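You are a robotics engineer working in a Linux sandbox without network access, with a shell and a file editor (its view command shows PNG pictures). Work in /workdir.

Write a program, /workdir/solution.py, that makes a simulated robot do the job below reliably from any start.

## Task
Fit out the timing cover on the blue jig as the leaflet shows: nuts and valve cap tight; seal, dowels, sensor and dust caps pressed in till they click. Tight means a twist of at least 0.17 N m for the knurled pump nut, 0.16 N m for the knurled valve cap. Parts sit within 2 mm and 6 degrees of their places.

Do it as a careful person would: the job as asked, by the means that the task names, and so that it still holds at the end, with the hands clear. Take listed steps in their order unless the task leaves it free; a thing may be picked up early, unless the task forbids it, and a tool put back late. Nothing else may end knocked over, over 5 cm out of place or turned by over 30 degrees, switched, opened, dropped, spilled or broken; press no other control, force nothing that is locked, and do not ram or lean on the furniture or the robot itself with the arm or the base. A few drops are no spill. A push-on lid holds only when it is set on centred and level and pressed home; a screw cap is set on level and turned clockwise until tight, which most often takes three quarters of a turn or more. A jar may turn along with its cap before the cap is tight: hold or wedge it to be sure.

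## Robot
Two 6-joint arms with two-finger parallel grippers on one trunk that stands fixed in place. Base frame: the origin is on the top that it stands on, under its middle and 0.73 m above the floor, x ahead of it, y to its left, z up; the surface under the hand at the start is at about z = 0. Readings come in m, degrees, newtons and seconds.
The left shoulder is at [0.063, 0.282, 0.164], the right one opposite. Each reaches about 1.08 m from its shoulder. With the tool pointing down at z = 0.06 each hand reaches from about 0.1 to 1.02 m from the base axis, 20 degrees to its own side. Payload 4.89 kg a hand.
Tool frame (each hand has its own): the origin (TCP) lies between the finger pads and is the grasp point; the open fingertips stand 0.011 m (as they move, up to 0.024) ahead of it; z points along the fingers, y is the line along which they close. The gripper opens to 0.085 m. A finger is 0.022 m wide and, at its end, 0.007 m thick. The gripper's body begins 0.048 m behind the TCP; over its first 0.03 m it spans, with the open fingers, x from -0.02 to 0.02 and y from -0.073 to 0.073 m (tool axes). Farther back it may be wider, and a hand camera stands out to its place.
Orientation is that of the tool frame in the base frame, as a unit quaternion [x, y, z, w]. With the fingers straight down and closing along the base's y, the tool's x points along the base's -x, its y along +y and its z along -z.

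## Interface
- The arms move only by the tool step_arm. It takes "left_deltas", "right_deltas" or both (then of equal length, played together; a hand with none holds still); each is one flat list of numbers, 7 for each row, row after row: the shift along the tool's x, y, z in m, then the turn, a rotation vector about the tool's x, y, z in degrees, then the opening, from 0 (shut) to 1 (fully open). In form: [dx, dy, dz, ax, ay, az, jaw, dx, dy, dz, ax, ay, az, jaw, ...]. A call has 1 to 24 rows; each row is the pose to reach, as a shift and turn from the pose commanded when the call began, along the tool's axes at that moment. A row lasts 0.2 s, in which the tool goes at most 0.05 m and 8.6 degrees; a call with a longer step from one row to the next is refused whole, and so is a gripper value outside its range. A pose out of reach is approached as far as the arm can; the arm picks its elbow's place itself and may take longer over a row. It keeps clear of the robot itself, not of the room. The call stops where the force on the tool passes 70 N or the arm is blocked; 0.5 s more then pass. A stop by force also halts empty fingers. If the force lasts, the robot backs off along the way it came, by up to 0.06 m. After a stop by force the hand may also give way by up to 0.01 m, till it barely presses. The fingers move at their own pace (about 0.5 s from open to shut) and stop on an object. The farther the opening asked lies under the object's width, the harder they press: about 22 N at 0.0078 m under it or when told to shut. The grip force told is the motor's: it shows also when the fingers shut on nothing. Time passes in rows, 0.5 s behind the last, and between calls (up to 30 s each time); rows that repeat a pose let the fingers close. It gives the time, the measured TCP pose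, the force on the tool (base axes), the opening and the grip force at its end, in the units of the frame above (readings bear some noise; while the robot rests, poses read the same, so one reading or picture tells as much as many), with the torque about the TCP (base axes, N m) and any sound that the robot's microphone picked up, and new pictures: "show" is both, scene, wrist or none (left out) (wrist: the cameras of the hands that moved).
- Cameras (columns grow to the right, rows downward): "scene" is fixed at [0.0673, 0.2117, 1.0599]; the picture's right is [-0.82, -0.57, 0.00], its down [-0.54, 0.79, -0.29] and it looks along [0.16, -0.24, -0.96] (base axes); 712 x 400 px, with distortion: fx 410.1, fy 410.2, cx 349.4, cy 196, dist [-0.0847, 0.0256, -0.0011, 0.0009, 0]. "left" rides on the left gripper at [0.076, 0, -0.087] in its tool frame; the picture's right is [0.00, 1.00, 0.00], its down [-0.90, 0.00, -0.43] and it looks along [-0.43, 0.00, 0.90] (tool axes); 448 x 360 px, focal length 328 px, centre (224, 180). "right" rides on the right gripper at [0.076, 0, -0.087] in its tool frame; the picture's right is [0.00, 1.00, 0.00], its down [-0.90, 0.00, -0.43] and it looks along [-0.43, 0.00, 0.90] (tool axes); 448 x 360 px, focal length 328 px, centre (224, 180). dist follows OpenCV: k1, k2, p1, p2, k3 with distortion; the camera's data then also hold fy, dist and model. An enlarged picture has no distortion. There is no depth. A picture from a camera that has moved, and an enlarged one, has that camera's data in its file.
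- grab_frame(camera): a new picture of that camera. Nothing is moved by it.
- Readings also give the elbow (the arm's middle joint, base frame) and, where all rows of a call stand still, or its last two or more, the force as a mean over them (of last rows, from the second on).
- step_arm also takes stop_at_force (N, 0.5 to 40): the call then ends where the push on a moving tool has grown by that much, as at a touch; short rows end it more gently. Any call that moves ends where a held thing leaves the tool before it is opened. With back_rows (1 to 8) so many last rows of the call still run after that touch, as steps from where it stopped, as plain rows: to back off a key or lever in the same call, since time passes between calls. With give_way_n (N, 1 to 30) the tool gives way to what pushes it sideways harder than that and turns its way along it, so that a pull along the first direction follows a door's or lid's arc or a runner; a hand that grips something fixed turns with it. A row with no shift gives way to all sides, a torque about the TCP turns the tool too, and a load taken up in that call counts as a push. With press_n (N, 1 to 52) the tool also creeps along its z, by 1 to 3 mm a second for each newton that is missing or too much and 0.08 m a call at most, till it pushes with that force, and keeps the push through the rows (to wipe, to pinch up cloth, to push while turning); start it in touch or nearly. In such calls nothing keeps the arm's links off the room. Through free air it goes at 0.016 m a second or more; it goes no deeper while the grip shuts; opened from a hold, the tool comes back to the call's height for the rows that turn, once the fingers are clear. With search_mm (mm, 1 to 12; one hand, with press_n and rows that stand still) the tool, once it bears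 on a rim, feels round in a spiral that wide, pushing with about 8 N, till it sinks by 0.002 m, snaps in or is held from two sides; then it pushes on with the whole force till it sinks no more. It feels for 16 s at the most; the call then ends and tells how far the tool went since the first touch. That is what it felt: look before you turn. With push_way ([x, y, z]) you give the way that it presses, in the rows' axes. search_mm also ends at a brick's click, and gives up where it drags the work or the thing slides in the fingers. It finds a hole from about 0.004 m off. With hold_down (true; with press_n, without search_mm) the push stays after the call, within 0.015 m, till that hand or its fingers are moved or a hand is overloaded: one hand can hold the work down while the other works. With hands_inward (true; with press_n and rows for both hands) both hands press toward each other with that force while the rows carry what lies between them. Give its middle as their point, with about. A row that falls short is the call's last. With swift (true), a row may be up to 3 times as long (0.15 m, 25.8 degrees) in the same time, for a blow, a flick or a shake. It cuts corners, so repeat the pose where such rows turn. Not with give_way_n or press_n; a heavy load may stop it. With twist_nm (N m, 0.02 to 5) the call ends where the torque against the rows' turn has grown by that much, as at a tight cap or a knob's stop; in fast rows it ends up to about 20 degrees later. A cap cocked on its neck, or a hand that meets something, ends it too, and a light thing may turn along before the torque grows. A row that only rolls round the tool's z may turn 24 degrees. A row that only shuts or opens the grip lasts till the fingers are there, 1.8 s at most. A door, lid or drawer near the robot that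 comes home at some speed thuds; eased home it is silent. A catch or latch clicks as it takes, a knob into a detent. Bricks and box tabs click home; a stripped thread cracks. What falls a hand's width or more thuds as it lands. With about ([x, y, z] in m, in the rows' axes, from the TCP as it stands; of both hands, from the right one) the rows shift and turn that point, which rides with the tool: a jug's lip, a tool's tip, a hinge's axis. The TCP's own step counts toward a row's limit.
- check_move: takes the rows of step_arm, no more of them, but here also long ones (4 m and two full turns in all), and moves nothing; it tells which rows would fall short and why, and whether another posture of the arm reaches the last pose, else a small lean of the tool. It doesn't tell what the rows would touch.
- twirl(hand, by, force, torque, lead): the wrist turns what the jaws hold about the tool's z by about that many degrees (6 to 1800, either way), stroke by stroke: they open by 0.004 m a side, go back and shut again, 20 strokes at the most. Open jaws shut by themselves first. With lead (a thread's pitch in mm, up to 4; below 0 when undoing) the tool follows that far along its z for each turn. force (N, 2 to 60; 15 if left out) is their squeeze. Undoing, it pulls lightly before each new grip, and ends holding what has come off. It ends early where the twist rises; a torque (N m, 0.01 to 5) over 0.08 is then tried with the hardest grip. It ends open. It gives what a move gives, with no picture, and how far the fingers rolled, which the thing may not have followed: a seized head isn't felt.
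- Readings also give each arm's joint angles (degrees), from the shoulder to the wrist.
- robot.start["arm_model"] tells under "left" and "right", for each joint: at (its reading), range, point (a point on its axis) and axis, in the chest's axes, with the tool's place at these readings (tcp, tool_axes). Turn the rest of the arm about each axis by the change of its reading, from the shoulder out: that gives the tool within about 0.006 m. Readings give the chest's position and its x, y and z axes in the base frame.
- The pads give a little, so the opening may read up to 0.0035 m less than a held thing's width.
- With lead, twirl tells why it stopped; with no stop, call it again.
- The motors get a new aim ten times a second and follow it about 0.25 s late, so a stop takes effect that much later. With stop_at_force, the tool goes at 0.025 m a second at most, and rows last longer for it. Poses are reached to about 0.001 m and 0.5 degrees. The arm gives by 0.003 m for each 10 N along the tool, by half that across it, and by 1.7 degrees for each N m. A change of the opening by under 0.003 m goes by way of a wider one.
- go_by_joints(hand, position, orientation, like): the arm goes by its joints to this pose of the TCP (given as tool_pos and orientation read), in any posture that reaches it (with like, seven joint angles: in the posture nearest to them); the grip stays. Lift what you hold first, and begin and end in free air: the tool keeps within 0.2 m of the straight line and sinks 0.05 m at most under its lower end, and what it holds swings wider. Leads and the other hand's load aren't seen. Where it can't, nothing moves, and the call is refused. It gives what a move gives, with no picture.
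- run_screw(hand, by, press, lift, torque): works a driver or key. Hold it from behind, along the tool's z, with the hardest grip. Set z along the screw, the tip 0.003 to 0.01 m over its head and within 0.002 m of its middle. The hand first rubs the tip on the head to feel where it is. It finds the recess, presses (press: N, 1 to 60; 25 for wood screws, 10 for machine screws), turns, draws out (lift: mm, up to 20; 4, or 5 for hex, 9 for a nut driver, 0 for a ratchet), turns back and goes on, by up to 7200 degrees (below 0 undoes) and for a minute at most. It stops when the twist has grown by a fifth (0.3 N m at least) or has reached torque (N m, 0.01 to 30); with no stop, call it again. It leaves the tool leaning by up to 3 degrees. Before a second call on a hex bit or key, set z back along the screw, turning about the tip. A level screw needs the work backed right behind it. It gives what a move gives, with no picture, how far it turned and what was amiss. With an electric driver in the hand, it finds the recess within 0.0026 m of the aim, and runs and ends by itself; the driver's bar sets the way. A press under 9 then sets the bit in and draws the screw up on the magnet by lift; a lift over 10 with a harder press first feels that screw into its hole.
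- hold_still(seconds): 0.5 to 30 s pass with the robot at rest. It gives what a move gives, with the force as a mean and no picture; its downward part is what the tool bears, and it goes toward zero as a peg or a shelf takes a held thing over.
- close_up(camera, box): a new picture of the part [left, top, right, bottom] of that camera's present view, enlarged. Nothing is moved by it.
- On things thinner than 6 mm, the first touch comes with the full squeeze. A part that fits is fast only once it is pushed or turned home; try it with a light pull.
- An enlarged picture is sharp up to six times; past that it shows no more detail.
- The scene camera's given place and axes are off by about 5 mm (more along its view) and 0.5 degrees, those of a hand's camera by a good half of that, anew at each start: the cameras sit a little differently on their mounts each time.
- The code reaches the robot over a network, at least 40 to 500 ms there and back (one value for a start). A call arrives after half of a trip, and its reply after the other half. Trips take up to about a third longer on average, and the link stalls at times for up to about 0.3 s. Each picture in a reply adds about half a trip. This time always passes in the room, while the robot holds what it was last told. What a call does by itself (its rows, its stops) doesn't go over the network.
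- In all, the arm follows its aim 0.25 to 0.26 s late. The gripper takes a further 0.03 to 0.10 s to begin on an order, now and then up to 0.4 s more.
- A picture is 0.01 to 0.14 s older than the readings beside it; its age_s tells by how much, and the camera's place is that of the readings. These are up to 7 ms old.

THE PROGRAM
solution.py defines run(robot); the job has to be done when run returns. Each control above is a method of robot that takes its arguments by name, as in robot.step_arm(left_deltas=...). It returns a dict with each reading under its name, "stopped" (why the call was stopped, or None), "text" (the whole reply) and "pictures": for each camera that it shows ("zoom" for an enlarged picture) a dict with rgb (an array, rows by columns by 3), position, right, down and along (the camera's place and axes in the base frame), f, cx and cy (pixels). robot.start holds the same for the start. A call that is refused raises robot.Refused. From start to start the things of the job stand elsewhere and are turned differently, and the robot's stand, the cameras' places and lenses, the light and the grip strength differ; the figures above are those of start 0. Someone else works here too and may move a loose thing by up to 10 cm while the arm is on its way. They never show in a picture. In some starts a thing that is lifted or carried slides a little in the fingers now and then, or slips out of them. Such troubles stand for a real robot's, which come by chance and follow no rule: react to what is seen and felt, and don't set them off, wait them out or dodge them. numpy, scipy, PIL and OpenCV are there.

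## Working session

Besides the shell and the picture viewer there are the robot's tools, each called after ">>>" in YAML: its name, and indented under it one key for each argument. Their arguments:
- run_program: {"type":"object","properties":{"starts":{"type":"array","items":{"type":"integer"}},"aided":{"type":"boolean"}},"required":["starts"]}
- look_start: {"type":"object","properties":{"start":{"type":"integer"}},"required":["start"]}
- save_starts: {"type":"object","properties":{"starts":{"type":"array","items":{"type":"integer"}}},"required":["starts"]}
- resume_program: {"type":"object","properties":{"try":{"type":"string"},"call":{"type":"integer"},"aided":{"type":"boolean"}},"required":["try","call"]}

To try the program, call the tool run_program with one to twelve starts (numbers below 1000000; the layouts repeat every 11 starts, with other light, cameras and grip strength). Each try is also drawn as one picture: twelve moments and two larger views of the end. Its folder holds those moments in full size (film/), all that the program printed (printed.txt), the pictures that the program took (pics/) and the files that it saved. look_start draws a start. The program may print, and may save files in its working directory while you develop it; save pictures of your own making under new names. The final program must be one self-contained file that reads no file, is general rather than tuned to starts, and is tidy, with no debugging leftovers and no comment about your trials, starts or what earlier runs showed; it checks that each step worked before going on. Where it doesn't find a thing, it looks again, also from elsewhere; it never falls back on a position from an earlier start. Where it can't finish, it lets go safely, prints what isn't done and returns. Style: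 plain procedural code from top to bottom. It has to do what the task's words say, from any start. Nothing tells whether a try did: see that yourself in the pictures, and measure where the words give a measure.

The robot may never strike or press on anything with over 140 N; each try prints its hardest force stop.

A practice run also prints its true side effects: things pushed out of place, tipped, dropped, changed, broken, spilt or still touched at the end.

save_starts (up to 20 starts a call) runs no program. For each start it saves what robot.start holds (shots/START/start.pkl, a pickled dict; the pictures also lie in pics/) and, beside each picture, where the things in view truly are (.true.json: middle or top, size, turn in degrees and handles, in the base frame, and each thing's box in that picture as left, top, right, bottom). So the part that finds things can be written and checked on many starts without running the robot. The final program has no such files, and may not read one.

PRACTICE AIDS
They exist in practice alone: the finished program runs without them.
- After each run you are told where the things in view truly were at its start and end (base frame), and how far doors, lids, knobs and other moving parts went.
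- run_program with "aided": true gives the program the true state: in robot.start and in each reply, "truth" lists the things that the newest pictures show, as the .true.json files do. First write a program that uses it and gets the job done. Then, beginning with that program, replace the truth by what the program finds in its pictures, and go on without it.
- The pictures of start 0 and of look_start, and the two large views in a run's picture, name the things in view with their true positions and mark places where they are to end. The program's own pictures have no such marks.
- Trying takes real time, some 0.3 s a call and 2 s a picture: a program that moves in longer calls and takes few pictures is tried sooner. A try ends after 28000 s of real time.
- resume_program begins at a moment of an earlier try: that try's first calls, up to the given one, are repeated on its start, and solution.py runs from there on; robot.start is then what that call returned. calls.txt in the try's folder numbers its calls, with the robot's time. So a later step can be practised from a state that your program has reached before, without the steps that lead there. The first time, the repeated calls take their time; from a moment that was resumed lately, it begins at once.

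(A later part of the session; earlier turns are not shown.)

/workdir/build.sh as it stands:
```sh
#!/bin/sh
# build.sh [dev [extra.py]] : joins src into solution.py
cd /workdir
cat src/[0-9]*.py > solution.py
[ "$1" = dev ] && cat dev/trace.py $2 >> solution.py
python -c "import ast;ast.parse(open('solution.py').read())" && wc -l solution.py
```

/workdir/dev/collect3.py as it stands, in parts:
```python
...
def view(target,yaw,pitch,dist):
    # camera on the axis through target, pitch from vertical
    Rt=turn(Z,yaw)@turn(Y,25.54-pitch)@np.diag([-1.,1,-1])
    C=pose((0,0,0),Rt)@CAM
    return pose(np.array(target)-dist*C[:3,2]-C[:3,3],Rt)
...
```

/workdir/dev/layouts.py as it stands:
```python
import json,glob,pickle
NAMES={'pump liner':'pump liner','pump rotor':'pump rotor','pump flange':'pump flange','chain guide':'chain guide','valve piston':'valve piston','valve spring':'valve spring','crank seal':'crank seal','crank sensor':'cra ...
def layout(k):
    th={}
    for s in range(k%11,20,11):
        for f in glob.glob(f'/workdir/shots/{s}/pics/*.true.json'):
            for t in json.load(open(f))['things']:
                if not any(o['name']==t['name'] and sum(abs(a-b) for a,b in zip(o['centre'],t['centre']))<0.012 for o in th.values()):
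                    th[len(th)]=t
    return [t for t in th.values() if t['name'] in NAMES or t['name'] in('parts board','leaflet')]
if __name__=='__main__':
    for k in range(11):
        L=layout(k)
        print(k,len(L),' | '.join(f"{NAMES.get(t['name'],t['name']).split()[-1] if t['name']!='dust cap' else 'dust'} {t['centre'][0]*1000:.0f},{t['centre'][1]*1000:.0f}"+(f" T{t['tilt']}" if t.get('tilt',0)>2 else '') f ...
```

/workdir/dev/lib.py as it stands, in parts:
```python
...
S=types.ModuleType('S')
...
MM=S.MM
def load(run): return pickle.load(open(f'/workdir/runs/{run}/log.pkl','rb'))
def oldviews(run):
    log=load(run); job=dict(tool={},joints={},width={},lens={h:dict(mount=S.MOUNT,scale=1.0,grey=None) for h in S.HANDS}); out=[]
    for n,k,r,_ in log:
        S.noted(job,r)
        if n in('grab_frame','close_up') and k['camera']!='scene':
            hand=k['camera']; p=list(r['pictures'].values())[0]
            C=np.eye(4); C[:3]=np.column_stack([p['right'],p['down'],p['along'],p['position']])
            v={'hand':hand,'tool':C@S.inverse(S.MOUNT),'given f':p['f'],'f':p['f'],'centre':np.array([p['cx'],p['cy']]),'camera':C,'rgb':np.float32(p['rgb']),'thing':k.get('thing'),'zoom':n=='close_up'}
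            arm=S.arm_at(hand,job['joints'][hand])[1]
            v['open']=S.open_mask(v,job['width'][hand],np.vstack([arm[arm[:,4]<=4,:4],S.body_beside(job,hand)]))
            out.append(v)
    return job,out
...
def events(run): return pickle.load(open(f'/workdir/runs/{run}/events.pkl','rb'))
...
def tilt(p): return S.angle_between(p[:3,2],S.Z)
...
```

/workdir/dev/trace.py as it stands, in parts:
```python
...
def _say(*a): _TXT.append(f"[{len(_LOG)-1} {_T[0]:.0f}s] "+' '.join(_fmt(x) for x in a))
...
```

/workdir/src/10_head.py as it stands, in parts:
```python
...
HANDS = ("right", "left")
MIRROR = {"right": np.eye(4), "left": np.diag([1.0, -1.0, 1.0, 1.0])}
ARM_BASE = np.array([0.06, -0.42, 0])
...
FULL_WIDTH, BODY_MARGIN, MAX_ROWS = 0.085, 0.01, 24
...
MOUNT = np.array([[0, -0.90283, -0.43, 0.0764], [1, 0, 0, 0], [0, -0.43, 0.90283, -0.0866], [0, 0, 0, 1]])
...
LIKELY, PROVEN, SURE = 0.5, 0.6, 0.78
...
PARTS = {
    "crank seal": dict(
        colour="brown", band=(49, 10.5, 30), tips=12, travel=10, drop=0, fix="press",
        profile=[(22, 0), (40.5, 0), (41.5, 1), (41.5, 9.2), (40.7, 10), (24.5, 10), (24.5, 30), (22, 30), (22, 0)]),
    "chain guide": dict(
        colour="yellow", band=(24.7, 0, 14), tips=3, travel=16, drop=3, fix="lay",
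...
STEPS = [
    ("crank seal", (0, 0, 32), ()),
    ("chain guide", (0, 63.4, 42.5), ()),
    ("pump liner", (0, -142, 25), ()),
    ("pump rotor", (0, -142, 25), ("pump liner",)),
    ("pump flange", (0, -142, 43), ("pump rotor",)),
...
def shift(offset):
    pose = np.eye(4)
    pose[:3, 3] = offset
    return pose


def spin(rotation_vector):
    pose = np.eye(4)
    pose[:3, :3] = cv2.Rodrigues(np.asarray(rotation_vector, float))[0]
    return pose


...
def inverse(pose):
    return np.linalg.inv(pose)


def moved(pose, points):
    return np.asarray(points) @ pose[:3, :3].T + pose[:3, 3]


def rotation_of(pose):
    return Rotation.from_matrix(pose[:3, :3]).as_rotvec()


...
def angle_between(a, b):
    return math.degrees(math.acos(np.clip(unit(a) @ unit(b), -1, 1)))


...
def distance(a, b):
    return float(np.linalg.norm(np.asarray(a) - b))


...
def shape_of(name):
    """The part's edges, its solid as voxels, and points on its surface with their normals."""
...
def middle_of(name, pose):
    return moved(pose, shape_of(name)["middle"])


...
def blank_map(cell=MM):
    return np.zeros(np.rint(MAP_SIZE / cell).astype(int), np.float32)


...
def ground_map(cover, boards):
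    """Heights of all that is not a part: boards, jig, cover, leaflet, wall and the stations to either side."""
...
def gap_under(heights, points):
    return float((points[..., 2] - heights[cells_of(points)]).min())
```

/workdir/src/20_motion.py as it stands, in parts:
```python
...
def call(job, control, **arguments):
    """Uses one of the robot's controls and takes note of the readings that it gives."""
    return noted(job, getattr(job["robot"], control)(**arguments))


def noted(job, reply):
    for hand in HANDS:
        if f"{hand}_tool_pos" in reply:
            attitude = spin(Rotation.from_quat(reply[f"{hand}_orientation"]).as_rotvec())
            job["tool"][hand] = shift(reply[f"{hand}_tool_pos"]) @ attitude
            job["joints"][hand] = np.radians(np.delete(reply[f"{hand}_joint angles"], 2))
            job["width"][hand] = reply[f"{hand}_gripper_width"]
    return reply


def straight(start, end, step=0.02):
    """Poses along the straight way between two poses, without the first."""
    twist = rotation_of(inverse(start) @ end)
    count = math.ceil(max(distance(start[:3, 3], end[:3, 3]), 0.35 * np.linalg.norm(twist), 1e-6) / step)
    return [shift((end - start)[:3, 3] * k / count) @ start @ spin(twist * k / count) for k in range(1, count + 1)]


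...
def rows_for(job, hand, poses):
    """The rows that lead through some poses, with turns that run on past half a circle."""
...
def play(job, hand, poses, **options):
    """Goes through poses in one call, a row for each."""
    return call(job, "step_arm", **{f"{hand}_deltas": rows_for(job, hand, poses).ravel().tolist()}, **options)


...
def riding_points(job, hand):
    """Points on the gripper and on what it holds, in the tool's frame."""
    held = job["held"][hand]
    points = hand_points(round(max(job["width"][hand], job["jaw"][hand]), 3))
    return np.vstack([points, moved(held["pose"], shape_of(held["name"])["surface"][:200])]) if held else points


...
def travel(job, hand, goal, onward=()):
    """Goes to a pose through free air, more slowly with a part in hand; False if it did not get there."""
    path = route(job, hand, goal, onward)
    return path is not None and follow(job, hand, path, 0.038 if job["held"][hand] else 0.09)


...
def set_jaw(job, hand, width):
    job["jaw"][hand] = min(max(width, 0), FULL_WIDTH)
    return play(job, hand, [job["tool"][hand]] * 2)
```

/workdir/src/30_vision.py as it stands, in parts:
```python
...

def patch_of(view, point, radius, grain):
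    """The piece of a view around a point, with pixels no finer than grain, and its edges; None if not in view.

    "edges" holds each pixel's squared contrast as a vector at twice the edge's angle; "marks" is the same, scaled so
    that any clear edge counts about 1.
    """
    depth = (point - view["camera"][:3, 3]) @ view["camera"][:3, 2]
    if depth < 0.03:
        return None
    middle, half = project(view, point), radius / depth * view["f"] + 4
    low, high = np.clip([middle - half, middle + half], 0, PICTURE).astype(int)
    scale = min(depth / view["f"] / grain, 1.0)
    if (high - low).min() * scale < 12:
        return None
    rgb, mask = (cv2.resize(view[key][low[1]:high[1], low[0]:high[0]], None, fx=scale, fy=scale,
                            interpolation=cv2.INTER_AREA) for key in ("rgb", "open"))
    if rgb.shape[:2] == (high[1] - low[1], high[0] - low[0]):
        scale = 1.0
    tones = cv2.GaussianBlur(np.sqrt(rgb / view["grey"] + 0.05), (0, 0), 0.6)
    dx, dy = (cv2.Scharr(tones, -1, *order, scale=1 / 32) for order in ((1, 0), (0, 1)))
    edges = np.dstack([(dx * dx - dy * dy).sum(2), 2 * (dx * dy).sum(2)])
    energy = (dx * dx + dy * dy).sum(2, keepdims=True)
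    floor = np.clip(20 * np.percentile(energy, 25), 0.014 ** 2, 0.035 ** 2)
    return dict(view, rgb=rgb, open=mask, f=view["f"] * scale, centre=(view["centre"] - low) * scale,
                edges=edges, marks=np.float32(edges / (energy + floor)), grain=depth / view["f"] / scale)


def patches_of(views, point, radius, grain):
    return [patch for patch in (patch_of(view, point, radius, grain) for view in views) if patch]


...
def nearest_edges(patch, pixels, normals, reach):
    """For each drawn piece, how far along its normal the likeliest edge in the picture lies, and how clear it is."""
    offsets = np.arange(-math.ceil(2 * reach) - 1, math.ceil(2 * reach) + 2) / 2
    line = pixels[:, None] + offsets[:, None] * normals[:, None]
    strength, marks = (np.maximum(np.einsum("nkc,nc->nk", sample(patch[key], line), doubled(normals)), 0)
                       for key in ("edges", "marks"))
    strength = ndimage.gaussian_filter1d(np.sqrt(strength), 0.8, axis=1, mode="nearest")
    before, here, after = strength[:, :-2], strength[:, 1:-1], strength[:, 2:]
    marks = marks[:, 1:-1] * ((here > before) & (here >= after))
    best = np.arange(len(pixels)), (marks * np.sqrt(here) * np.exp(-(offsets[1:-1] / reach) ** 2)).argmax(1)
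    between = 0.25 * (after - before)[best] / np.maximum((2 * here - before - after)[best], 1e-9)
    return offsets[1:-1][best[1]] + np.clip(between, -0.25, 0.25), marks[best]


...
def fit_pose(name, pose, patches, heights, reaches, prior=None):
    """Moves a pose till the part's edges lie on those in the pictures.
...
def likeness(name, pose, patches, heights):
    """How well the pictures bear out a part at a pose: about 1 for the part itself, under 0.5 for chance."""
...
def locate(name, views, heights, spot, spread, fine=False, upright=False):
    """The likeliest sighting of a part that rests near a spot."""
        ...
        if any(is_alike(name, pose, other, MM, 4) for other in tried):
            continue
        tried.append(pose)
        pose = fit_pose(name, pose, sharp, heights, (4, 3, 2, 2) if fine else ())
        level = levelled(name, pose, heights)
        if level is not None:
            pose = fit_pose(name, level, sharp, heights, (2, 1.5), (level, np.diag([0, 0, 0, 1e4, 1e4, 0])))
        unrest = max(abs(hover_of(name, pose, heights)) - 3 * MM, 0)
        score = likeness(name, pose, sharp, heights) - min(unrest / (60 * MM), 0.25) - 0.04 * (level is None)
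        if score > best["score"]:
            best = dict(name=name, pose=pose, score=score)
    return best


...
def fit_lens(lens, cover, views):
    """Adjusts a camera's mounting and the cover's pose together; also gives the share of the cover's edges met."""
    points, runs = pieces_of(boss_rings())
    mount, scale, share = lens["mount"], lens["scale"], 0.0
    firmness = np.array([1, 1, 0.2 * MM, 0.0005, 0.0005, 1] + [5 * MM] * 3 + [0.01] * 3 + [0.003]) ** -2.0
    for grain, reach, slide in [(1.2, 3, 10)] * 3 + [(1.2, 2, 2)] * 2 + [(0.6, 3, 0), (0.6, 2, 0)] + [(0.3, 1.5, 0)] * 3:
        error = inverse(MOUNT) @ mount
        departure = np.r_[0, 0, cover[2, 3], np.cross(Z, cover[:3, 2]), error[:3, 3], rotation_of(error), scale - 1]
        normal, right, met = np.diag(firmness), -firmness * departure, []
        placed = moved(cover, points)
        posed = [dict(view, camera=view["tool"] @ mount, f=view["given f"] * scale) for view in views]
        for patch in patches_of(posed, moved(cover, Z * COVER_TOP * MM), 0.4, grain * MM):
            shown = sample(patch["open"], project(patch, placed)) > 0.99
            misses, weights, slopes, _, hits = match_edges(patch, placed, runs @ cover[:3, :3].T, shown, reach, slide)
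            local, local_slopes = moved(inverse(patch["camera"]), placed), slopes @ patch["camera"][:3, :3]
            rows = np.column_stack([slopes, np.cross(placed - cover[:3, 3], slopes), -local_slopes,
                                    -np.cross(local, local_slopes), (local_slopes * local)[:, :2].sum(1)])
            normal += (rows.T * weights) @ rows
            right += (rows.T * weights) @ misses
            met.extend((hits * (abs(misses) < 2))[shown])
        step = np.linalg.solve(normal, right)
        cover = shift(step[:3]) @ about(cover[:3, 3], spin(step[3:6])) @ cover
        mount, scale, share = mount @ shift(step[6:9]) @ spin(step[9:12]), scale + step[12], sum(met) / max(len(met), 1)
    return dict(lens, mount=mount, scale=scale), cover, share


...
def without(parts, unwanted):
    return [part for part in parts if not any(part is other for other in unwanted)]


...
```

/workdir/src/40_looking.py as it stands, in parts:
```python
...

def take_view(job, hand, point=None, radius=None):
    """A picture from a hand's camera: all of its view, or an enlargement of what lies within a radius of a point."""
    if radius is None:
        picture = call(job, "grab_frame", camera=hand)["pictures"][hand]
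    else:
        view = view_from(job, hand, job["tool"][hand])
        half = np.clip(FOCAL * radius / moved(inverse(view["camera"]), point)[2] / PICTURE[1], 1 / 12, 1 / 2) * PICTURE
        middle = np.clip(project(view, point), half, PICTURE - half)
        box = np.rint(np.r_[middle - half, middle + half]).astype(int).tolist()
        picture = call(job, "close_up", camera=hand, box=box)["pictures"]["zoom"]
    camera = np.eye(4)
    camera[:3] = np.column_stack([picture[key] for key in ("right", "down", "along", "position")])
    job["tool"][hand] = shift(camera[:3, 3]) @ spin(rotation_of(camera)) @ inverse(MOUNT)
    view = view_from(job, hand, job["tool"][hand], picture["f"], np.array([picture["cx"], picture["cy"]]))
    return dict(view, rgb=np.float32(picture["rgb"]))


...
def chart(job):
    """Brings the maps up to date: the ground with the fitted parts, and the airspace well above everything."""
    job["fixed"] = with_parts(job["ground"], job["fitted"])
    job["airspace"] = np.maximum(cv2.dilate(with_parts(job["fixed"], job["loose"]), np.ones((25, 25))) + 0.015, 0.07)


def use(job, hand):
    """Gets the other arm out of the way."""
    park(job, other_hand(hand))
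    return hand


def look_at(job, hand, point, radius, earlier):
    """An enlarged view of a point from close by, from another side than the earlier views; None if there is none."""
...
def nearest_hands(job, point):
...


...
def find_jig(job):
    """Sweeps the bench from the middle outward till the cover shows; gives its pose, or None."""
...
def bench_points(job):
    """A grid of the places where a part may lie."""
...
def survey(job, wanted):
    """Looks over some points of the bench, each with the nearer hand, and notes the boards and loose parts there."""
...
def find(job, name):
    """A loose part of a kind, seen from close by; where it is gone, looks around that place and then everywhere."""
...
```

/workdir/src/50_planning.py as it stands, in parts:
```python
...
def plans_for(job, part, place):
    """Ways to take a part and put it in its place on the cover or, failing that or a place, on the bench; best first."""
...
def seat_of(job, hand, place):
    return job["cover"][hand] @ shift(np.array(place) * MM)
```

```bash
cd /workdir && python - <<'E'
p='src/20_motion.py'; s=open(p).read()
s=s.replace('''            job["tool"][hand] = shift(reply[f"{hand}_tool_pos"]) @ attitude
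''','''            job["felt"][hand] = shift(job["bias"][hand] + reply[f"{hand}_tool_pos"]) @ attitude
''')
s=s.replace('''    """Goes through poses in one call, a row for each."""
    return call(job, "step_arm", **{f"{hand}_deltas": rows_for(job, hand, poses).ravel().tolist()}, **options)
''','''    """Goes through poses in one call, a row for each, and keeps track of where the tool is now told to be."""
    reply = call(job, "step_arm", **{f"{hand}_deltas": rows_for(job, hand, poses).ravel().tolist()}, **options)
    arrived = not reply["stopped"] and "press_n" not in options and len(straight(job["felt"][hand], poses[-1])) == 1
    job["tool"][hand] = poses[-1] if arrived else job["felt"][hand]
    return reply


def creep(job, hand, goal, crawl=0.0, force=5):
    """Goes straight to a pose, or till it meets a force. It ends in a crawl, as the arm is steady only when slow."""
    line = straight(job["tool"][hand], goal, 0.1 * MM)
    left, rows = len(line), []
    while left:
        left = max(left - int(np.clip((left - crawl / (0.1 * MM)) / 4, 10, 50)), 0)
        rows.append(line[-1 - left])
    for first in range(0, len(rows), MAX_ROWS):
        reply = play(job, hand, rows[first:first + MAX_ROWS], stop_at_force=force)
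        if reply["stopped"]:
            break
    return reply
''')
open(p,'w').write(s)
p='src/30_vision.py'; s=open(p).read()
s=s.replace('''    tones = cv2.GaussianBlur(np.sqrt(rgb / view["grey"] + 0.05), (0, 0), 0.6)
    dx, dy = (cv2.Scharr(tones, -1, *order, scale=1 / 32) for order in ((1, 0), (0, 1)))
    edges = np.dstack([(dx * dx - dy * dy).sum(2), 2 * (dx * dy).sum(2)])
    energy = (dx * dx + dy * dy).sum(2, keepdims=True)
    floor = np.clip(20 * np.percentile(energy, 25), 0.014 ** 2, 0.035 ** 2)
    return dict(view, rgb=rgb, open=mask, f=view["f"] * scale, centre=(view["centre"] - low) * scale,
                edges=edges, marks=np.float32(edges / (energy + floor)), grain=depth / view["f"] / scale)
''','''    tones = rgb / view["grey"] + 0.05
    marks, energy = contrast(np.sqrt(tones))
    marks /= energy + np.clip(20 * np.percentile(energy, 25), 0.014 ** 2, 0.035 ** 2)
    return dict(view, rgb=rgb, open=mask, f=view["f"] * scale, centre=(view["centre"] - low) * scale,
                edges=contrast(tones ** 2)[0], marks=marks, grain=depth / view["f"] / scale)
''').replace('''def patch_of(view, point, radius, grain):
    """The piece of a view around a point, with pixels no finer than grain, and its edges; None if not in view.

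    "edges" holds each pixel's squared contrast as a vector at twice the edge's angle; "marks" is the same, scaled so
    that any clear edge counts about 1.
    """''','''def contrast(image):
    """Each pixel's squared contrast: as a vector at twice the angle of its edge, and as a plain number."""
    image = cv2.GaussianBlur(np.float32(image), (0, 0), 0.6)
    dx, dy = (cv2.Scharr(image, -1, *order, scale=1 / 32) for order in ((1, 0), (0, 1)))
    return np.dstack([(dx * dx - dy * dy).sum(2), 2 * (dx * dy).sum(2)]), (dx * dx + dy * dy).sum(2, keepdims=True)


def patch_of(view, point, radius, grain):
    """The piece of a view around a point, with pixels no finer than grain; None if it is not in view.

    "edges" is the contrast of the light itself, which blur does not displace. In "marks" any clear edge counts about 1.
    """''').replace("(marks * np.sqrt(here) * np.exp","(marks * here ** 0.3 * np.exp").replace("np.maximum((2 * here - before - after)[best], 1e-9)","np.maximum((2 * here - before - after)[best], 1e-12)")
s=s.replace("- min(unrest / (60 * MM), 0.25) -","- unrest / (50 * MM) -")
s=s.replace("firmness = np.array([1, 1, 0.2 * MM, 0.0005, 0.0005, 1]","firmness = np.array([1, 1, 1e-6, 1e-6, 1e-6, 1]")
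open(p,'w').write(s)
p='src/40_looking.py'; s=open(p).read()
s=s.replace('''    camera = np.eye(4)
    camera[:3] = np.column_stack([picture[key] for key in ("right", "down", "along", "position")])
    job["tool"][hand] = shift(camera[:3, 3]) @ spin(rotation_of(camera)) @ inverse(MOUNT)
''','''    take_bearing(job, hand, picture, 0.2)
''').replace('''def take_view(''','''def take_bearing(job, hand, picture, trust):
    """Notes the tool's pose from that of its camera, which is told more exactly, and how far off the readings are."""
    camera = np.eye(4)
    camera[:3] = np.column_stack([picture[key] for key in ("right", "down", "along", "position")])
    job["tool"][hand] = shift(camera[:3, 3]) @ spin(rotation_of(camera)) @ inverse(MOUNT)
    job["bias"][hand] = job["bias"][hand] + trust * (job["tool"][hand] - job["felt"][hand])[:3, 3]
    job["felt"][hand] = job["tool"][hand]


def take_view(''')
open(p,'w').write(s)
E
cat > dev/t7.py <<'E'
"""plans for every part from the survey results"""
from lib import *
def job_from(run,name='spot_parts'):
    e=[e for e in events(run) if e[0]==name][0]; job=e[3]
    job['ground']=S.ground_map(job['station'],job['boards']); job['loose']=e[5]; S.chart(job); return job
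if __name__=='__main__':
  for s in sys.argv[1:]:
    job=job_from(f'007_start{s}'); print('start',s,'layout',int(s)%11); used=[]
    for h in S.HANDS: job['joints'][h]=S.PARKED
    for name,place,_ in S.STEPS:
        c=[p for p in job['loose'] if p['name']==name]
        if not c: continue
        part=max(c,key=lambda p:p['score']); part['hand']=S.nearest_hands(job,part['pose'][:3,3])[0]; t=time.time()
        plans=S.plans_for(job,part,place); t=time.time()-t
        if plans:
            p=plans[0]; lean=lambda st:S.angle_between(st['tool'][:3,2],-S.Z)
            if p['cost']>6 or t>3: print(f"  {name:13s} T{tilt(part['pose']):.0f} {p['hand']} pitch {p['grip']['pitch']} contact {p['grip']['contact']:.1f} gripcost {p['grip']['cost']:.1f} take {p['take']['cost']:.1f} lean {lean(p['take']):.0f} put {p['put']['cost']:.1f} drop {p['put'].get('drop')} total {p['cost']:.1f} {t:.1f}s")
        else: print(f"  {name:13s} T{tilt(part['pose']):.0f} NO PLAN",np.round(part['pose'][:3,3]*1000),f'{t:.1f}s')
        job['loose']=S.without(job['loose'],[part]); job['fitted'].append(dict(name=name,pose=S.seat_of(job,part['hand'],place))); S.chart(job)
E
cd dev; timeout 550 python t7.py 22 23 25 26
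```

```text
start 22 layout 0
  pump rotor    T0 right pitch 15 contact 18.2 gripcost 11.0 take 1.5 lean 15 put 1.5 drop 0.0 total 15.8 14.3s
  valve spring  T0 right pitch 0 contact 8.8 gripcost 0.0 take 0.0 lean 0 put 5.0 drop 0.003 total 6.9 3.5s
  crank sensor  T0 right pitch -30 contact 9.0 gripcost 17.9 take 3.0 lean 30 put 3.0 drop 0.0 total 26.0 13.1s
start 23 layout 1
  pump nut      T180 left pitch -135 contact 5.8 gripcost 40.8 take 4.5 lean 45 put 4.5 drop None total 66.9 10.2s
  valve piston  T0 left pitch 15 contact 10.8 gripcost 11.0 take 1.5 lean 15 put 1.5 drop 0.005 total 16.2 38.4s
  valve spring  T0 left pitch 0 contact 8.8 gripcost 0.0 take 0.0 lean 0 put 0.0 drop None total 16.3 42.5s
  valve cap     T0 left pitch 0 contact 16.1 gripcost 0.0 take 0.0 lean 0 put 0.0 drop None total 16.1 27.4s
  dowel         T0 left pitch 15 contact 10.3 gripcost 11.2 take 1.5 lean 15 put 1.5 drop 0.0 total 16.0 17.8s
  dust cap      T0 left pitch 0 contact 10.0 gripcost 0.0 take 0.0 lean 0 put 0.0 drop None total 15.6 12.7s
start 25 layout 3
  pump nut      T90 right pitch -45 contact 9.4 gripcost 20.2 take 9.5 lean 45 put 4.5 drop 0.0 total 36.1 8.3s
  valve piston  T0 right pitch 30 contact 10.2 gripcost 14.0 take 3.0 lean 30 put 3.0 drop 0.008 total 21.7 46.0s
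  valve spring  T0 right pitch -15 contact 8.8 gripcost 11.0 take 1.5 lean 15 put 6.5 drop 0.006 total 21.6 38.9s
  valve cap     T93 right pitch -45 contact 12.0 gripcost 19.1 take 6.8 lean 48 put 4.5 drop 0.0 total 33.2 11.4s
  crank sensor  T0 left pitch 0 contact 16.2 gripcost 0.0 take 0.0 lean 0 put 0.0 drop 0.0 total 2.2 3.8s
start 26 layout 4
  pump flange   T0 right pitch 0 contact 10.8 gripcost 0.0 take 0.0 lean 0 put 2.0 drop 0.0 total 4.0 3.3s
  pump nut      T0 right pitch 30 contact 10.7 gripcost 14.0 take 3.0 lean 30 put 3.0 drop 0.0 total 21.5 57.8s
  pump nut      T0 right pitch 30 contact 10.7 gripcost 14.0 take 3.0 lean 30 put 3.0 drop 0.0 total 21.5 46.7s
  valve spring  T0 right pitch 15 contact 2.6 gripcost 27.4 take 6.5 lean 15 put 6.5 drop 0.0 total 41.6 13.7s
  crank sensor  T0 left pitch -15 contact 15.1 gripcost 11.2 take 1.5 lean 15 put 1.5 drop 0.0 total 16.1 15.0s
  dust cap      T0 right pitch -15 contact 7.3 gripcost 15.5 take 1.5 lean 15 put 1.5 drop 0.0 total 20.5 22.9s
  dust cap      T69 left pitch -15 contact 7.3 gripcost 15.5 take 5.5 lean 55 put 1.5 drop 0.0 total 24.5 8.4s
```

```bash
cd /workdir && cat > src/55_handling.py <<'E'


# ----------------------------------------------------------------------------------------------------- handling

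def over(job, hand, tool):
    """The lowest pose in free air straight above a pose."""
    return shift(max(MM - gap_under(job["airspace"], moved(tool, riding_points(job, hand))), 5 * MM) * Z) @ tool


def reach(job, hand, goal, onward):
    """Goes through free air and then gently down to a pose, from which the arm must be able to go on to another."""
    return travel(job, hand, over(job, hand, goal), [goal, onward]) and not creep(job, hand, goal)["stopped"]


def withdraw(job, hand, back):
    """Draws the tool back a little, and then up into free air."""
    clear = shift(back) @ job["tool"][hand]
    path = straight(job["tool"][hand], clear, 4 * MM) + straight(clear, over(job, hand, clear))
    return play(job, hand, path[:MAX_ROWS])


def let_go(job, hand, opening):
    """Opens the fingers and draws the hand away from what they held."""
    set_jaw(job, hand, opening)
    job["held"][hand] = None
    withdraw(job, hand, -25 * MM * job["tool"][hand][:3, 2])


def has_hold(job, hand):
    return abs(job["width"][hand] + MM - PARTS[job["held"][hand]["name"]]["band"][0] * MM) < 3.5 * MM


def see_held(job, hand, guesses):
    """The held part's pose in the tool's frame as the hand's camera shows it, starting from some guesses."""
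    name = job["held"][hand]["name"]
    radius = shape_of(name)["radius"]
    middle = middle_of(name, job["tool"][hand] @ guesses[0])
    view = take_view(job, hand, middle, radius + 8 * MM)
    coarse, sharp = (patches_of([view], middle, radius + 20 * MM, radius / count) for count in (25, 90))
    axes, best = view["tool"][:3, :3].T, (0.0, guesses[0])
    firmness = np.diag([1 / (5 * MM), 1 / (0.5 * MM), 1 / (5 * MM), 300, 5, 5]) @ np.kron(np.eye(2), axes)
    for guess in guesses:
        pose = view["tool"] @ guess
        prior = (pose, firmness)
        pose = fit_pose(name, pose, coarse, job["fixed"], (3, 2, 2), prior)
        pose = fit_pose(name, pose, sharp, job["fixed"], (5, 4, 3, 2, 2), prior)
        best = max(best, (likeness(name, pose, sharp, job["fixed"]), inverse(view["tool"]) @ pose), key=lambda e: e[0])
    return best


def pick_up(job, part, plan):
    """Takes a part as planned and lifts it into free air; False if it is not in the hand after that."""
    hand, name, take = plan["hand"], part["name"], plan["take"]
    job["jaw"][use(job, hand)] = take["opening"]
    if not reach(job, hand, take["tool"] @ shift(-45 * MM * Z), take["tool"]):
        withdraw(job, hand, 10 * MM * Z)
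        return False
    middle, radius = middle_of(name, part["pose"]), shape_of(name)["radius"]
    patches = patches_of([take_view(job, hand, middle, radius + 10 * MM)], middle, radius + 10 * MM, radius / 60)
    pose = fit_pose(name, part["pose"], patches, job["fixed"], (4, 3, 2, 2),
                    (part["pose"], np.diag([1 / MM, 1 / MM, 50 / MM, 3000, 3000, 100])))
    _say("hover fit", (middle_of(name, pose) - middle) * 1000, likeness(name, pose, patches, job["fixed"]))
    tool = pose @ inverse(part["pose"]) @ take["tool"]
    if likeness(name, pose, patches, job["fixed"]) < LIKELY or creep(job, hand, tool)["stopped"]:
        let_go(job, hand, take["opening"])
        return False
    set_jaw(job, hand, 0)
    job["held"][hand] = dict(name=name, pose=plan["held"])
    _say("width", job["width"][hand])
    if not has_hold(job, hand):
        let_go(job, hand, take["opening"])
        return False
    job["loose"] = without(job["loose"], [part])
    chart(job)
    check_hold(job, hand)
    withdraw(job, hand, 20 * MM * Z)
    return True


def check_hold(job, hand):
    held = job["held"][hand]
    score, pose = see_held(job, hand, [held["pose"]])
    return score, (middle_of(held["name"], pose) - middle_of(held["name"], held["pose"])) * 1000, np.degrees(rotation_of(pose @ inverse(held["pose"]))), job["width"][hand]


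def set_in(job, hand, put):
    """Carries the held part over its seat and lowers it in; gives how far short of the planned depth it stopped."""
    way = PARTS[job["held"][hand]["name"]]["travel"] * MM - put["drop"]
    if not reach(job, hand, shift((way + 8 * MM) * Z) @ put["tool"], put["tool"]):
        return math.inf
    check_hold(job, hand)
    creep(job, hand, shift(-(put["drop"] == 0) * 3 * MM * Z) @ put["tool"], way + 3 * MM)
    return (job["tool"][hand] - put["tool"])[2, 3]
E
cat > src/60_job.py <<'E'


# ------------------------------------------------------------------------------------------------------ the job

def new_job(robot):
    """Everything that the program knows, as it is at the start."""
    job = {"robot": robot, "hands": list(HANDS), "tool": {}, "felt": {}, "joints": {}, "width": {},
           "bias": dict.fromkeys(HANDS, np.zeros(3)), "jaw": dict.fromkeys(HANDS, FULL_WIDTH),
           "held": dict.fromkeys(HANDS), "lens": {hand: dict(mount=MOUNT, scale=1.0, grey=None) for hand in HANDS},
           "cover": {}, "boards": None, "loose": [], "fitted": [], "mistaken": [], "last seen": {},
           "airspace": blank_map() + 0.3}
    noted(job, robot.start)
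    for hand in HANDS:
        take_bearing(job, hand, robot.start["pictures"][hand], 1)
    return job


def get_to_know(job):
    """Finds the jig, and surveys the bench with the hands that can reach it; False if it cannot be made out."""
    job["station"] = find_jig(job)
    if job["station"] is None:
        return False
    job["hands"] = [hand for hand in HANDS if distance(moved(MIRROR[hand], ARM_BASE), job["station"][:3, 3]) < 0.8]
    job["ground"] = ground_map(job["station"], [])
    chart(job)
    survey(job, bench_points(job))
    return bool(job["hands"])


def run(robot):
    job = new_job(robot)
    get_to_know(job)
E
cat > dev/x2.py <<'E'
def _dev(robot):
    job=new_job(robot); get_to_know(job)
    for name,place,_ in STEPS:
        _say('=====',name)
        part=find(job,name)
        plans=[p for p in plans_for(job,part,place) if 'drop' in p['put']] if part else []
        if not plans: continue
        plan=plans[0]; hand=plan['hand']; put=plan['put']
        if not pick_up(job,part,plan): continue
        short=set_in(job,hand,put)
        if short<.02:
            if PARTS[name]['fix']=='press':
                for k in range(14):
                    r=play(job,hand,[shift((short-1.5*MM*(k+1))*Z)@put['tool']]); _say('push',(job['felt'][hand]-put['tool'])[2,3]*1000,np.array(r[hand+'_contact_force']))
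                    if r[hand+'_contact_force'][2]>45: break
                creep(job,hand,job['felt'][hand],force=40)
            if PARTS[name]['fix']=='screw':
                for k in range(2):
                    r=call(job,'twirl',hand=hand,by=1800,force=20,torque=.25,lead=1.5); _say((job['felt'][hand]-put['tool'])[:3,3]*1000)
                job['tool'][hand]=job['felt'][hand]
        let_go(job,hand,put['opening'])
        seat=seat_of(job,hand,place); views=[]; job['jaw'][hand]=FULL_WIDTH; spot=middle_of(name,seat)
        for k in range(2): views+=filter(None,[look_at(job,hand,moved(seat,shape_of(name)['height']*Z),shape_of(name)['radius']+14*MM,views)])
        p=locate(name,views,job['fixed'],spot,8*MM,fine=True,upright=True); _say('seen',p,(p['pose']-seat)[:3,3]*1000)
        job['fitted'].append(dict(name=name,pose=seat)); chart(job)
E
./build.sh dev dev/x2.py; cat dev/fake.py
```

```text
1681 solution.py
"""A kinematic stand-in for the robot: pictures are warped from a recorded mosaic. Catches coding errors only."""
from t1 import *
from scipy.spatial.transform import Rotation
class Fake:
    class Refused(Exception): pass
    def __init__(s,run):
        job,V=prep(run,False); V=[v for v in V if not v['zoom'] and v['camera'][2,3]>.35]
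        P=S.map_points(job['ground'].clip(0,.05),MM); best=np.zeros(P.shape[:2]); s.tex=np.full(P.shape,100,np.float32)
        for v in V:
            px=S.project(v,P); w=S.sample(v['open'],px)/np.linalg.norm(P-v['camera'][:3,3],axis=2); m=w>best; best[m]=w[m]; s.tex[m]=S.sample(v['rgb'],px)[m]
        s.start=load(run)[0][2]; j=dict(tool={},joints={},width={}); S.noted(j,s.start); s.tool=j['tool']; s.w=j['width']; s.t=0; s.n=0
    def reply(s):
        r=dict(stopped=None,text='t: 0',t=s.t)
        for h in S.HANDS:
            T=s.tool[h]; r.update({h+'_tool_pos':T[:3,3],h+'_orientation':Rotation.from_matrix(T[:3,:3]).as_quat(),h+'_joint angles':np.insert(np.degrees(S.joints_for(h,T)),2,0),h+'_gripper_width':s.w[h],h+'_contact_force':[0,0,0],h+'_torque':[0,0,0]})
        return r
    def step_arm(s,swift=False,**k):
        for h in S.HANDS:
            if h+'_deltas' in k:
                R=np.reshape(k[h+'_deltas'],(-1,7)); d=np.diff(np.vstack([np.zeros(7),R]),axis=0); m=3 if swift else 1
                assert len(R)<=24 and np.linalg.norm(d[:,:3],axis=1).max()<=.05*m and np.linalg.norm(d[:,3:6],axis=1).max()<=8.6*m,d
                s.tool[h]=s.tool[h]@S.shift(R[-1,:3])@S.spin(np.radians(R[-1,3:6])); s.w[h]=R[-1,6]*.085; s.t+=.2*len(R)+.5
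        return s.reply()
    def check_move(s,**k): return dict(text='ok')
    def pic(s,h,f,c):
        C=s.tool[h]@S.MOUNT; u=np.dstack(np.meshgrid(np.arange(448),np.arange(360)))+.5
        ray=np.dstack([(u-c)/f,np.ones((360,448))])@C[:3,:3].T; P=C[:3,3]+ray*((.041-C[2,3])/np.minimum(ray[...,2:],-.01)); s.n+=1
        return dict(rgb=np.uint8(S.sample(s.tex,((P[...,:2]-S.MAP_CORNER)/MM)[...,::-1])),f=f,cx=c[0],cy=c[1],right=C[:3,0],down=C[:3,1],along=C[:3,2],position=C[:3,3])
    def grab_frame(s,camera): return dict(pictures={camera:s.pic(camera,S.FOCAL,S.PICTURE/2)},text='')
    def close_up(s,camera,box):
        k=448/(box[2]-box[0]); return dict(pictures={'zoom':s.pic(camera,S.FOCAL*k,(S.PICTURE/2-box[:2])*k)},text='')
if __name__=='__main__':
    import os; r=Fake(sys.argv[1]); os.makedirs('/tmp/fake',exist_ok=True); os.chdir('/tmp/fake')
    G={}; exec(compile(open('/workdir/solution.py').read(),'/workdir/solution.py','exec'),G); t=time.time(); G['run'](r); print('sim',r.t,'pics',r.n,'cpu',time.time()-t)
```

```bash
cd /workdir && python -m pyflakes solution.py 2>&1 | head; cat > dev/lint.py <<'E'
"""Poor man's lint: undefined globals, unused names, long lines."""
import ast,builtins,symtable,sys,re
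src=open('/workdir/solution.py').read(); top=symtable.symtable(src,'s','exec')
defined={s.get_name() for s in top.get_symbols() if s.is_assigned() or s.is_imported()}; used=set()
def walk(t):
    for s in t.get_symbols():
        if s.is_referenced() and (s.is_global() or t is top): used.add(s.get_name())
    for c in t.get_children(): walk(c)
walk(top)
print('undefined',used-defined-set(dir(builtins))); print('unused',{n for n in defined-used if n[0]!='_'})
for f in ast.parse(src).body:
    if isinstance(f,ast.FunctionDef) and f.name[0]!='_':
        st={n.id for n in ast.walk(f) if isinstance(n,ast.Name) and isinstance(n.ctx,ast.Store)}|{a.arg for a in f.args.args}; ld={n.id for n in ast.walk(f) if isinstance(n,ast.Name) and isinstance(n.ctx,ast.Load)}
        if st-ld-{'_'}: print('unused in',f.name,st-ld-{'_'})
        if st&defined: print('shadow in',f.name,st&defined)
print('long',[i+1 for i,l in enumerate(src.split('# ---- development')[0].split('\n')) if len(l)>120])
E
python dev/lint.py; cd dev; timeout -s INT 40 python fake.py 004_start0 2>&1 | tail -5; cut -c1-200 /tmp/fake/trace.txt | head -5
```

```text
python3.13: No module named pyflakes
undefined set()
unused set()
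shadow in angle_between {'a'}
shadow in swing {'a'}
shadow in distance {'a'}
shadow in circle {'y', 'x'}
shadow in subdivided {'a'}
shadow in skins_of {'y', 'x'}
shadow in edges_of {'k', 'run'}
shadow in shape_of {'a', 'k'}
shadow in ground_map {'y', 'x'}
shadow in arm_at {'y', 'x'}
shadow in joints_for {'x', 'run'}
shadow in hand_points {'a', 'k'}
shadow in fits_body {'a'}
shadow in straight {'k'}
shadow in effort {'a'}
shadow in by_joints {'a'}
shadow in follow {'a', 'k'}
shadow in route {'a'}
shadow in nearest_edges {'reach'}
shadow in match_edges {'reach'}
shadow in fit_pose {'reach', 'k'}
shadow in rough_poses {'x', 'y'}
shadow in is_alike {'a', 'k'}
shadow in locate {'k'}
shadow in fit_flat {'reach'}
shadow in boss_rings {'y', 'x'}
shadow in fit_lens {'reach'}
shadow in overlap {'a'}
shadow in find_jig {'y', 'x'}
shadow in bench_points {'y', 'x'}
shadow in calibrate {'y', 'x'}
shadow in find {'reach'}
shadow in grips_of {'x', 'y'}
shadow in free_spots {'reach'}
long [236, 1019, 1140, 1192, 1278, 1372, 1409, 1442, 1553]
    ~~~~~~~^^^^^^^
  File "/workdir/src/20_motion.py", line 119, in noted
    job["felt"][hand] = shift(job["bias"][hand] + reply[f"{hand}_tool_pos"]) @ attitude
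                              ~~~^^^^^^^^
KeyError: 'bias'
[5 5s] find_jig -> [347.6, -95.5, 0.0, 0.0] (from 1, cpu 2.6)
[70 51s] fit_lens -> [{}, [348.5, -93.1, -0.1, 0.1] ..3] (from 71, cpu 8.7)
[86 64s] fit_lens -> [{}, [349.0, -93.4, -0.1, 0.1] ..3] (from 87, cpu 9.7)
[131 96s] fit_lens -> [{}, [348.8, -93.4, -0.0, 0.0] ..3] (from 132, cpu 7.0)
[147 109s] fit_lens -> [{}, [348.8, -93.4, -0.2, 0.0] ..3] (from 148, cpu 9.4)
```

```bash
cd /workdir && sed -i 's/def reach(/def approach(/; s/not reach(job/not approach(job/' src/55_handling.py && python - <<'E'
p='dev/lib.py'; s=open(p).read()
s=s.replace("def oldviews(run):\n    log=load(run); job=dict(tool={},joints={},width={},lens={h:dict(mount=S.MOUNT,scale=1.0,grey=None) for h in S.HANDS}); out=[]\n    for n,k,r,_ in log:","def blank_job(): return dict(tool={},felt={},bias=dict.fromkeys(S.HANDS,np.zeros(3)),joints={},width={},lens={h:dict(mount=S.MOUNT,scale=1.0,grey=None) for h in S.HANDS})\nS._say=lambda *a:None\ndef oldviews(run):\n    log=load(run); job=blank_job(); out=[]\n    for i,(n,k,r,_) in enumerate(log):").replace("'zoom':n=='close_up'}","'zoom':n=='close_up','call':i}")
open(p,'w').write(s)
p='dev/fake.py'; s=open(p).read()
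s=s.replace("j=dict(tool={},joints={},width={}); S.noted(j,s.start); s.tool=j['tool']","j=blank_job(); S.noted(j,s.start); s.tool=j['felt']")
open(p,'w').write(s)
p='dev/lint.py'; s=open(p).read()
s=s.replace("if st&defined: print('shadow in',f.name,st&defined)","if {n for n in st&defined if len(n)>1}: print('shadow in',f.name,{n for n in st&defined if len(n)>1})")
open(p,'w').write(s)
E
./build.sh dev dev/x2.py; cd dev; timeout -s INT 40 python fake.py 004_start0 2>&1 | tail -5; cut -c1-200 /tmp/fake/trace.txt | head -3
```

```text
1681 solution.py
    rgb, mask = (cv2.resize(view[key][low[1]:high[1], low[0]:high[0]], None, fx=scale, fy=scale,
                 ~~~~~~~~~~^^^^^^^^^^^^^^^^^^^^^^^^^^^^^^^^^^^^^^^^^^^^^^^^^^^^^^^^^^^^^^^^^^^^^
                            interpolation=cv2.INTER_AREA) for key in ("rgb", "open"))
                            ^^^^^^^^^^^^^^^^^^^^^^^^^^^^^
KeyboardInterrupt
[5 4s] find_jig -> [357.4, -92.7, 0.0, 0.0] (from 1, cpu 2.4)
[67 47s] fit_lens -> [{}, [349.4, -92.6, 0.0, 0.0] ..3] (from 68, cpu 9.5)
```

>>> run_program:
  starts: [24,28,30]
  aided: true

```text
start 24: the program ran to its end; ended at 1244 s after 866 calls; force stops 0; side effects: none; picture: runs/009_start24/film.png
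truly, at the start (base frame, m): pump liner middle [0.483, -0.34, 0.022], turned -23.0 degrees; pump rotor middle [0.222, -0.238, 0.034], turned 103.0 degrees; pump flange middle [0.442, -0.56, 0.009], turned -5.0 degrees; chain guide middle [0.281, 0.335, 0.007], turned -139.0 degrees; crank seal middle [0.431, 0.086, 0.029], turned -124.0 degrees; crank sensor middle [0.083, 0.303, 0.022], turned 123.0 degrees; knurled valve cap middle [0.172, -0.472, 0.013], turned -164.0 degrees; dust cap middle [0.106, 0.078, 0.011], turned 47.0 degrees; knurled pump nut middle [0.312, -0.433, 0.028], turned 178.0 degrees; knurled pump nut middle [0.368, -0.418, 0.028], turned -68.0 degrees; leaflet middle [0.637, -0.11, 0.133], turned -90.0 degrees; parts board middle [0.367, -0.429, 0.008], turned -89.0 degrees
truly, at the end (base frame, m): pump rotor middle [0.349, -0.235, 0.047], turned 110.0 degrees; pump flange middle [0.357, -0.229, 0.052], turned -89.0 degrees; chain guide middle [0.281, 0.335, 0.007], turned -139.0 degrees; valve piston middle [0.22, 0.009, 0.033], turned 45.0 degrees; valve spring middle [0.142, -0.152, 0.014], turned -16.0 degrees; crank seal middle [0.349, -0.093, 0.046], turned -136.0 degrees; crank sensor middle [0.083, 0.303, 0.022], turned 123.0 degrees; knurled valve cap middle [0.172, -0.472, 0.013], turned -164.0 degrees; blued dowel middle [0.351, 0.019, 0.053], turned -131.0 degrees; dust cap middle [0.401, -0.169, 0.053], turned 56.0 degrees; dust cap middle [0.247, -0.175, 0.053], turned -132.0 degrees; knurled pump nut middle [0.319, -0.201, 0.062], turned 117.0 degrees; knurled pump nut middle [0.332, -0.472, 0.026], turned -45.0 degrees; parts board middle [0.367, -0.429, 0.008], turned -89.0 degrees; leaflet middle [0.637, -0.11,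 0.133], turned -90.0 degrees; parts board middle [0.338, 0.2, 0.008], turned -90.0 degrees

start 28: the program ran to its end; ended at 1594 s after 752 calls; force stops 0; side effects: none; picture: runs/009_start28/film.png
truly, at the start (base frame, m): pump liner middle [0.198, -0.251, 0.02], turned -142.0 degrees; pump rotor middle [0.315, -0.31, 0.037], turned 126.0 degrees; pump flange middle [0.435, -0.244, 0.024], turned -4.0 degrees; chain guide middle [0.272, 0.441, 0.007], turned -38.0 degrees; valve piston middle [0.331, -0.22, 0.021], turned -143.0 degrees; valve spring middle [0.155, -0.171, 0.014], turned 95.0 degrees; crank seal middle [0.25, 0.161, 0.027], turned -163.0 degrees; knurled valve cap middle [0.229, -0.144, 0.025], turned 91.0 degrees; blued dowel middle [0.529, 0.272, 0.013], turned 7.0 degrees; blued dowel middle [0.519, 0.236, 0.013], turned -87.0 degrees; dust cap middle [0.055, 0.102, 0.011], turned 49.0 degrees; dust cap middle [0.521, 0.337, 0.011], turned -149.0 degrees; knurled pump nut middle [0.313, -0.419, 0.013], turned -37.0 degrees; knurled pump nut middle [0.386, -0.442, 0.013], turned -63.0 degrees; leaflet middle [0.637, -0.01, 0.133], turned -90.0 degrees; parts board middle [0.338, 0.3, 0.008], turned -90.0 degrees
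truly, at the end (base frame, m): pump liner middle [0.198, -0.251, 0.02], turned -142.0 degrees; pump rotor middle [0.349, -0.135, 0.047], turned 149.0 degrees; pump flange middle [0.358, -0.131, 0.052], turned -90.0 degrees; chain guide middle [0.349, 0.07, 0.05], turned -90.0 degrees; valve piston middle [0.222, -0.032, 0.065], turned -111.0 degrees; valve spring middle [0.155, -0.171, 0.014], turned 95.0 degrees; crank seal middle [0.349, 0.007, 0.052], turned -170.0 degrees; crank sensor middle [0.457, 0.029, 0.063], turned 142.0 degrees; knurled valve cap middle [0.221, -0.172, 0.025], turned 93.0 degrees; blued dowel middle [0.529, 0.272, 0.013], turned 7.0 degrees; blued dowel middle [0.519, 0.236, 0.013], turned -87.0 degrees; dust cap middle [0.247, -0.075, 0.053], turned 64.0 degrees; dust cap middle [0.401, -0.069, 0.053], turned 160.0 degrees; knurled pump nut middle [0.396, -0.138, 0.061], turned 117.0 degrees; knurled pump nut middle [0.319, -0.101, 0.061], turned -5.0 degrees; parts board middle [0.338, -0.32, 0.008], turned -90.0 degrees

start 30: the program ran to its end; ended at 1117 s after 770 calls; force stops 0; side effects: none; picture: runs/009_start30/film.png
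truly, at the start (base frame, m): pump liner middle [0.409, -0.44, 0.009], turned 43.0 degrees; pump rotor middle [0.448, -0.188, 0.034], turned -113.0 degrees; pump flange middle [0.288, -0.269, 0.024], turned -35.0 degrees; chain guide middle [0.157, 0.308, 0.015], turned -97.0 degrees; valve piston middle [0.496, -0.115, 0.033], turned -38.0 degrees; valve spring middle [0.515, -0.356, 0.014], turned -91.0 degrees; crank seal middle [0.412, 0.259, 0.03], turned 165.0 degrees; crank sensor middle [0.196, 0.472, 0.022], turned -34.0 degrees; knurled valve cap middle [0.161, -0.264, 0.013], turned -152.0 degrees; blued dowel middle [0.506, 0.271, 0.013], turned 51.0 degrees; blued dowel middle [0.28, 0.209, 0.013], turned -27.0 degrees; dust cap middle [0.249, 0.426, 0.011], turned -150.0 degrees; dust cap middle [0.151, 0.102, 0.011], turned 119.0 degrees; knurled pump nut middle [0.311, -0.434, 0.013], turned 46.0 degrees; knurled pump nut middle [0.213, -0.168, 0.025], turned -3.0 degrees; leaflet middle [0.637, -0.01, 0.133], turned -90.0 degrees
truly, at the end (base frame, m): pump rotor middle [0.356, -0.129, 0.054], turned -83.0 degrees; pump flange middle [0.388, -0.193, 0.034], turned -61.0 degrees; chain guide middle [0.352, 0.07, 0.066], turned -90.0 degrees; valve piston middle [0.496, -0.115, 0.033], turned -38.0 degrees; valve spring middle [0.515, -0.356, 0.014], turned -91.0 degrees; crank seal middle [0.349, 0.007, 0.046], turned 125.0 degrees; crank sensor middle [0.196, 0.472, 0.022], turned -34.0 degrees; blued dowel middle [0.462, 0.166, 0.018], turned 56.0 degrees; blued dowel middle [0.28, 0.209, 0.013], turned -27.0 degrees; dust cap middle [0.249, 0.426, 0.011], turned -150.0 degrees; dust cap middle [0.401, -0.069, 0.054], turned 125.0 degrees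; knurled pump nut middle [0.416, -0.221, 0.012], turned -39.0 degrees; parts board middle [0.338, 0.3, 0.008], turned -90.0 degrees; red air coupling middle [0.253, -0.67, 0.022], turned 90.0 degrees; gripper body middle [0.228, -0.88, 0.032], turned -90.0 degrees; nylon finger pad middle [0.398, -0.66, 0.026], turned 90.0 degrees
```

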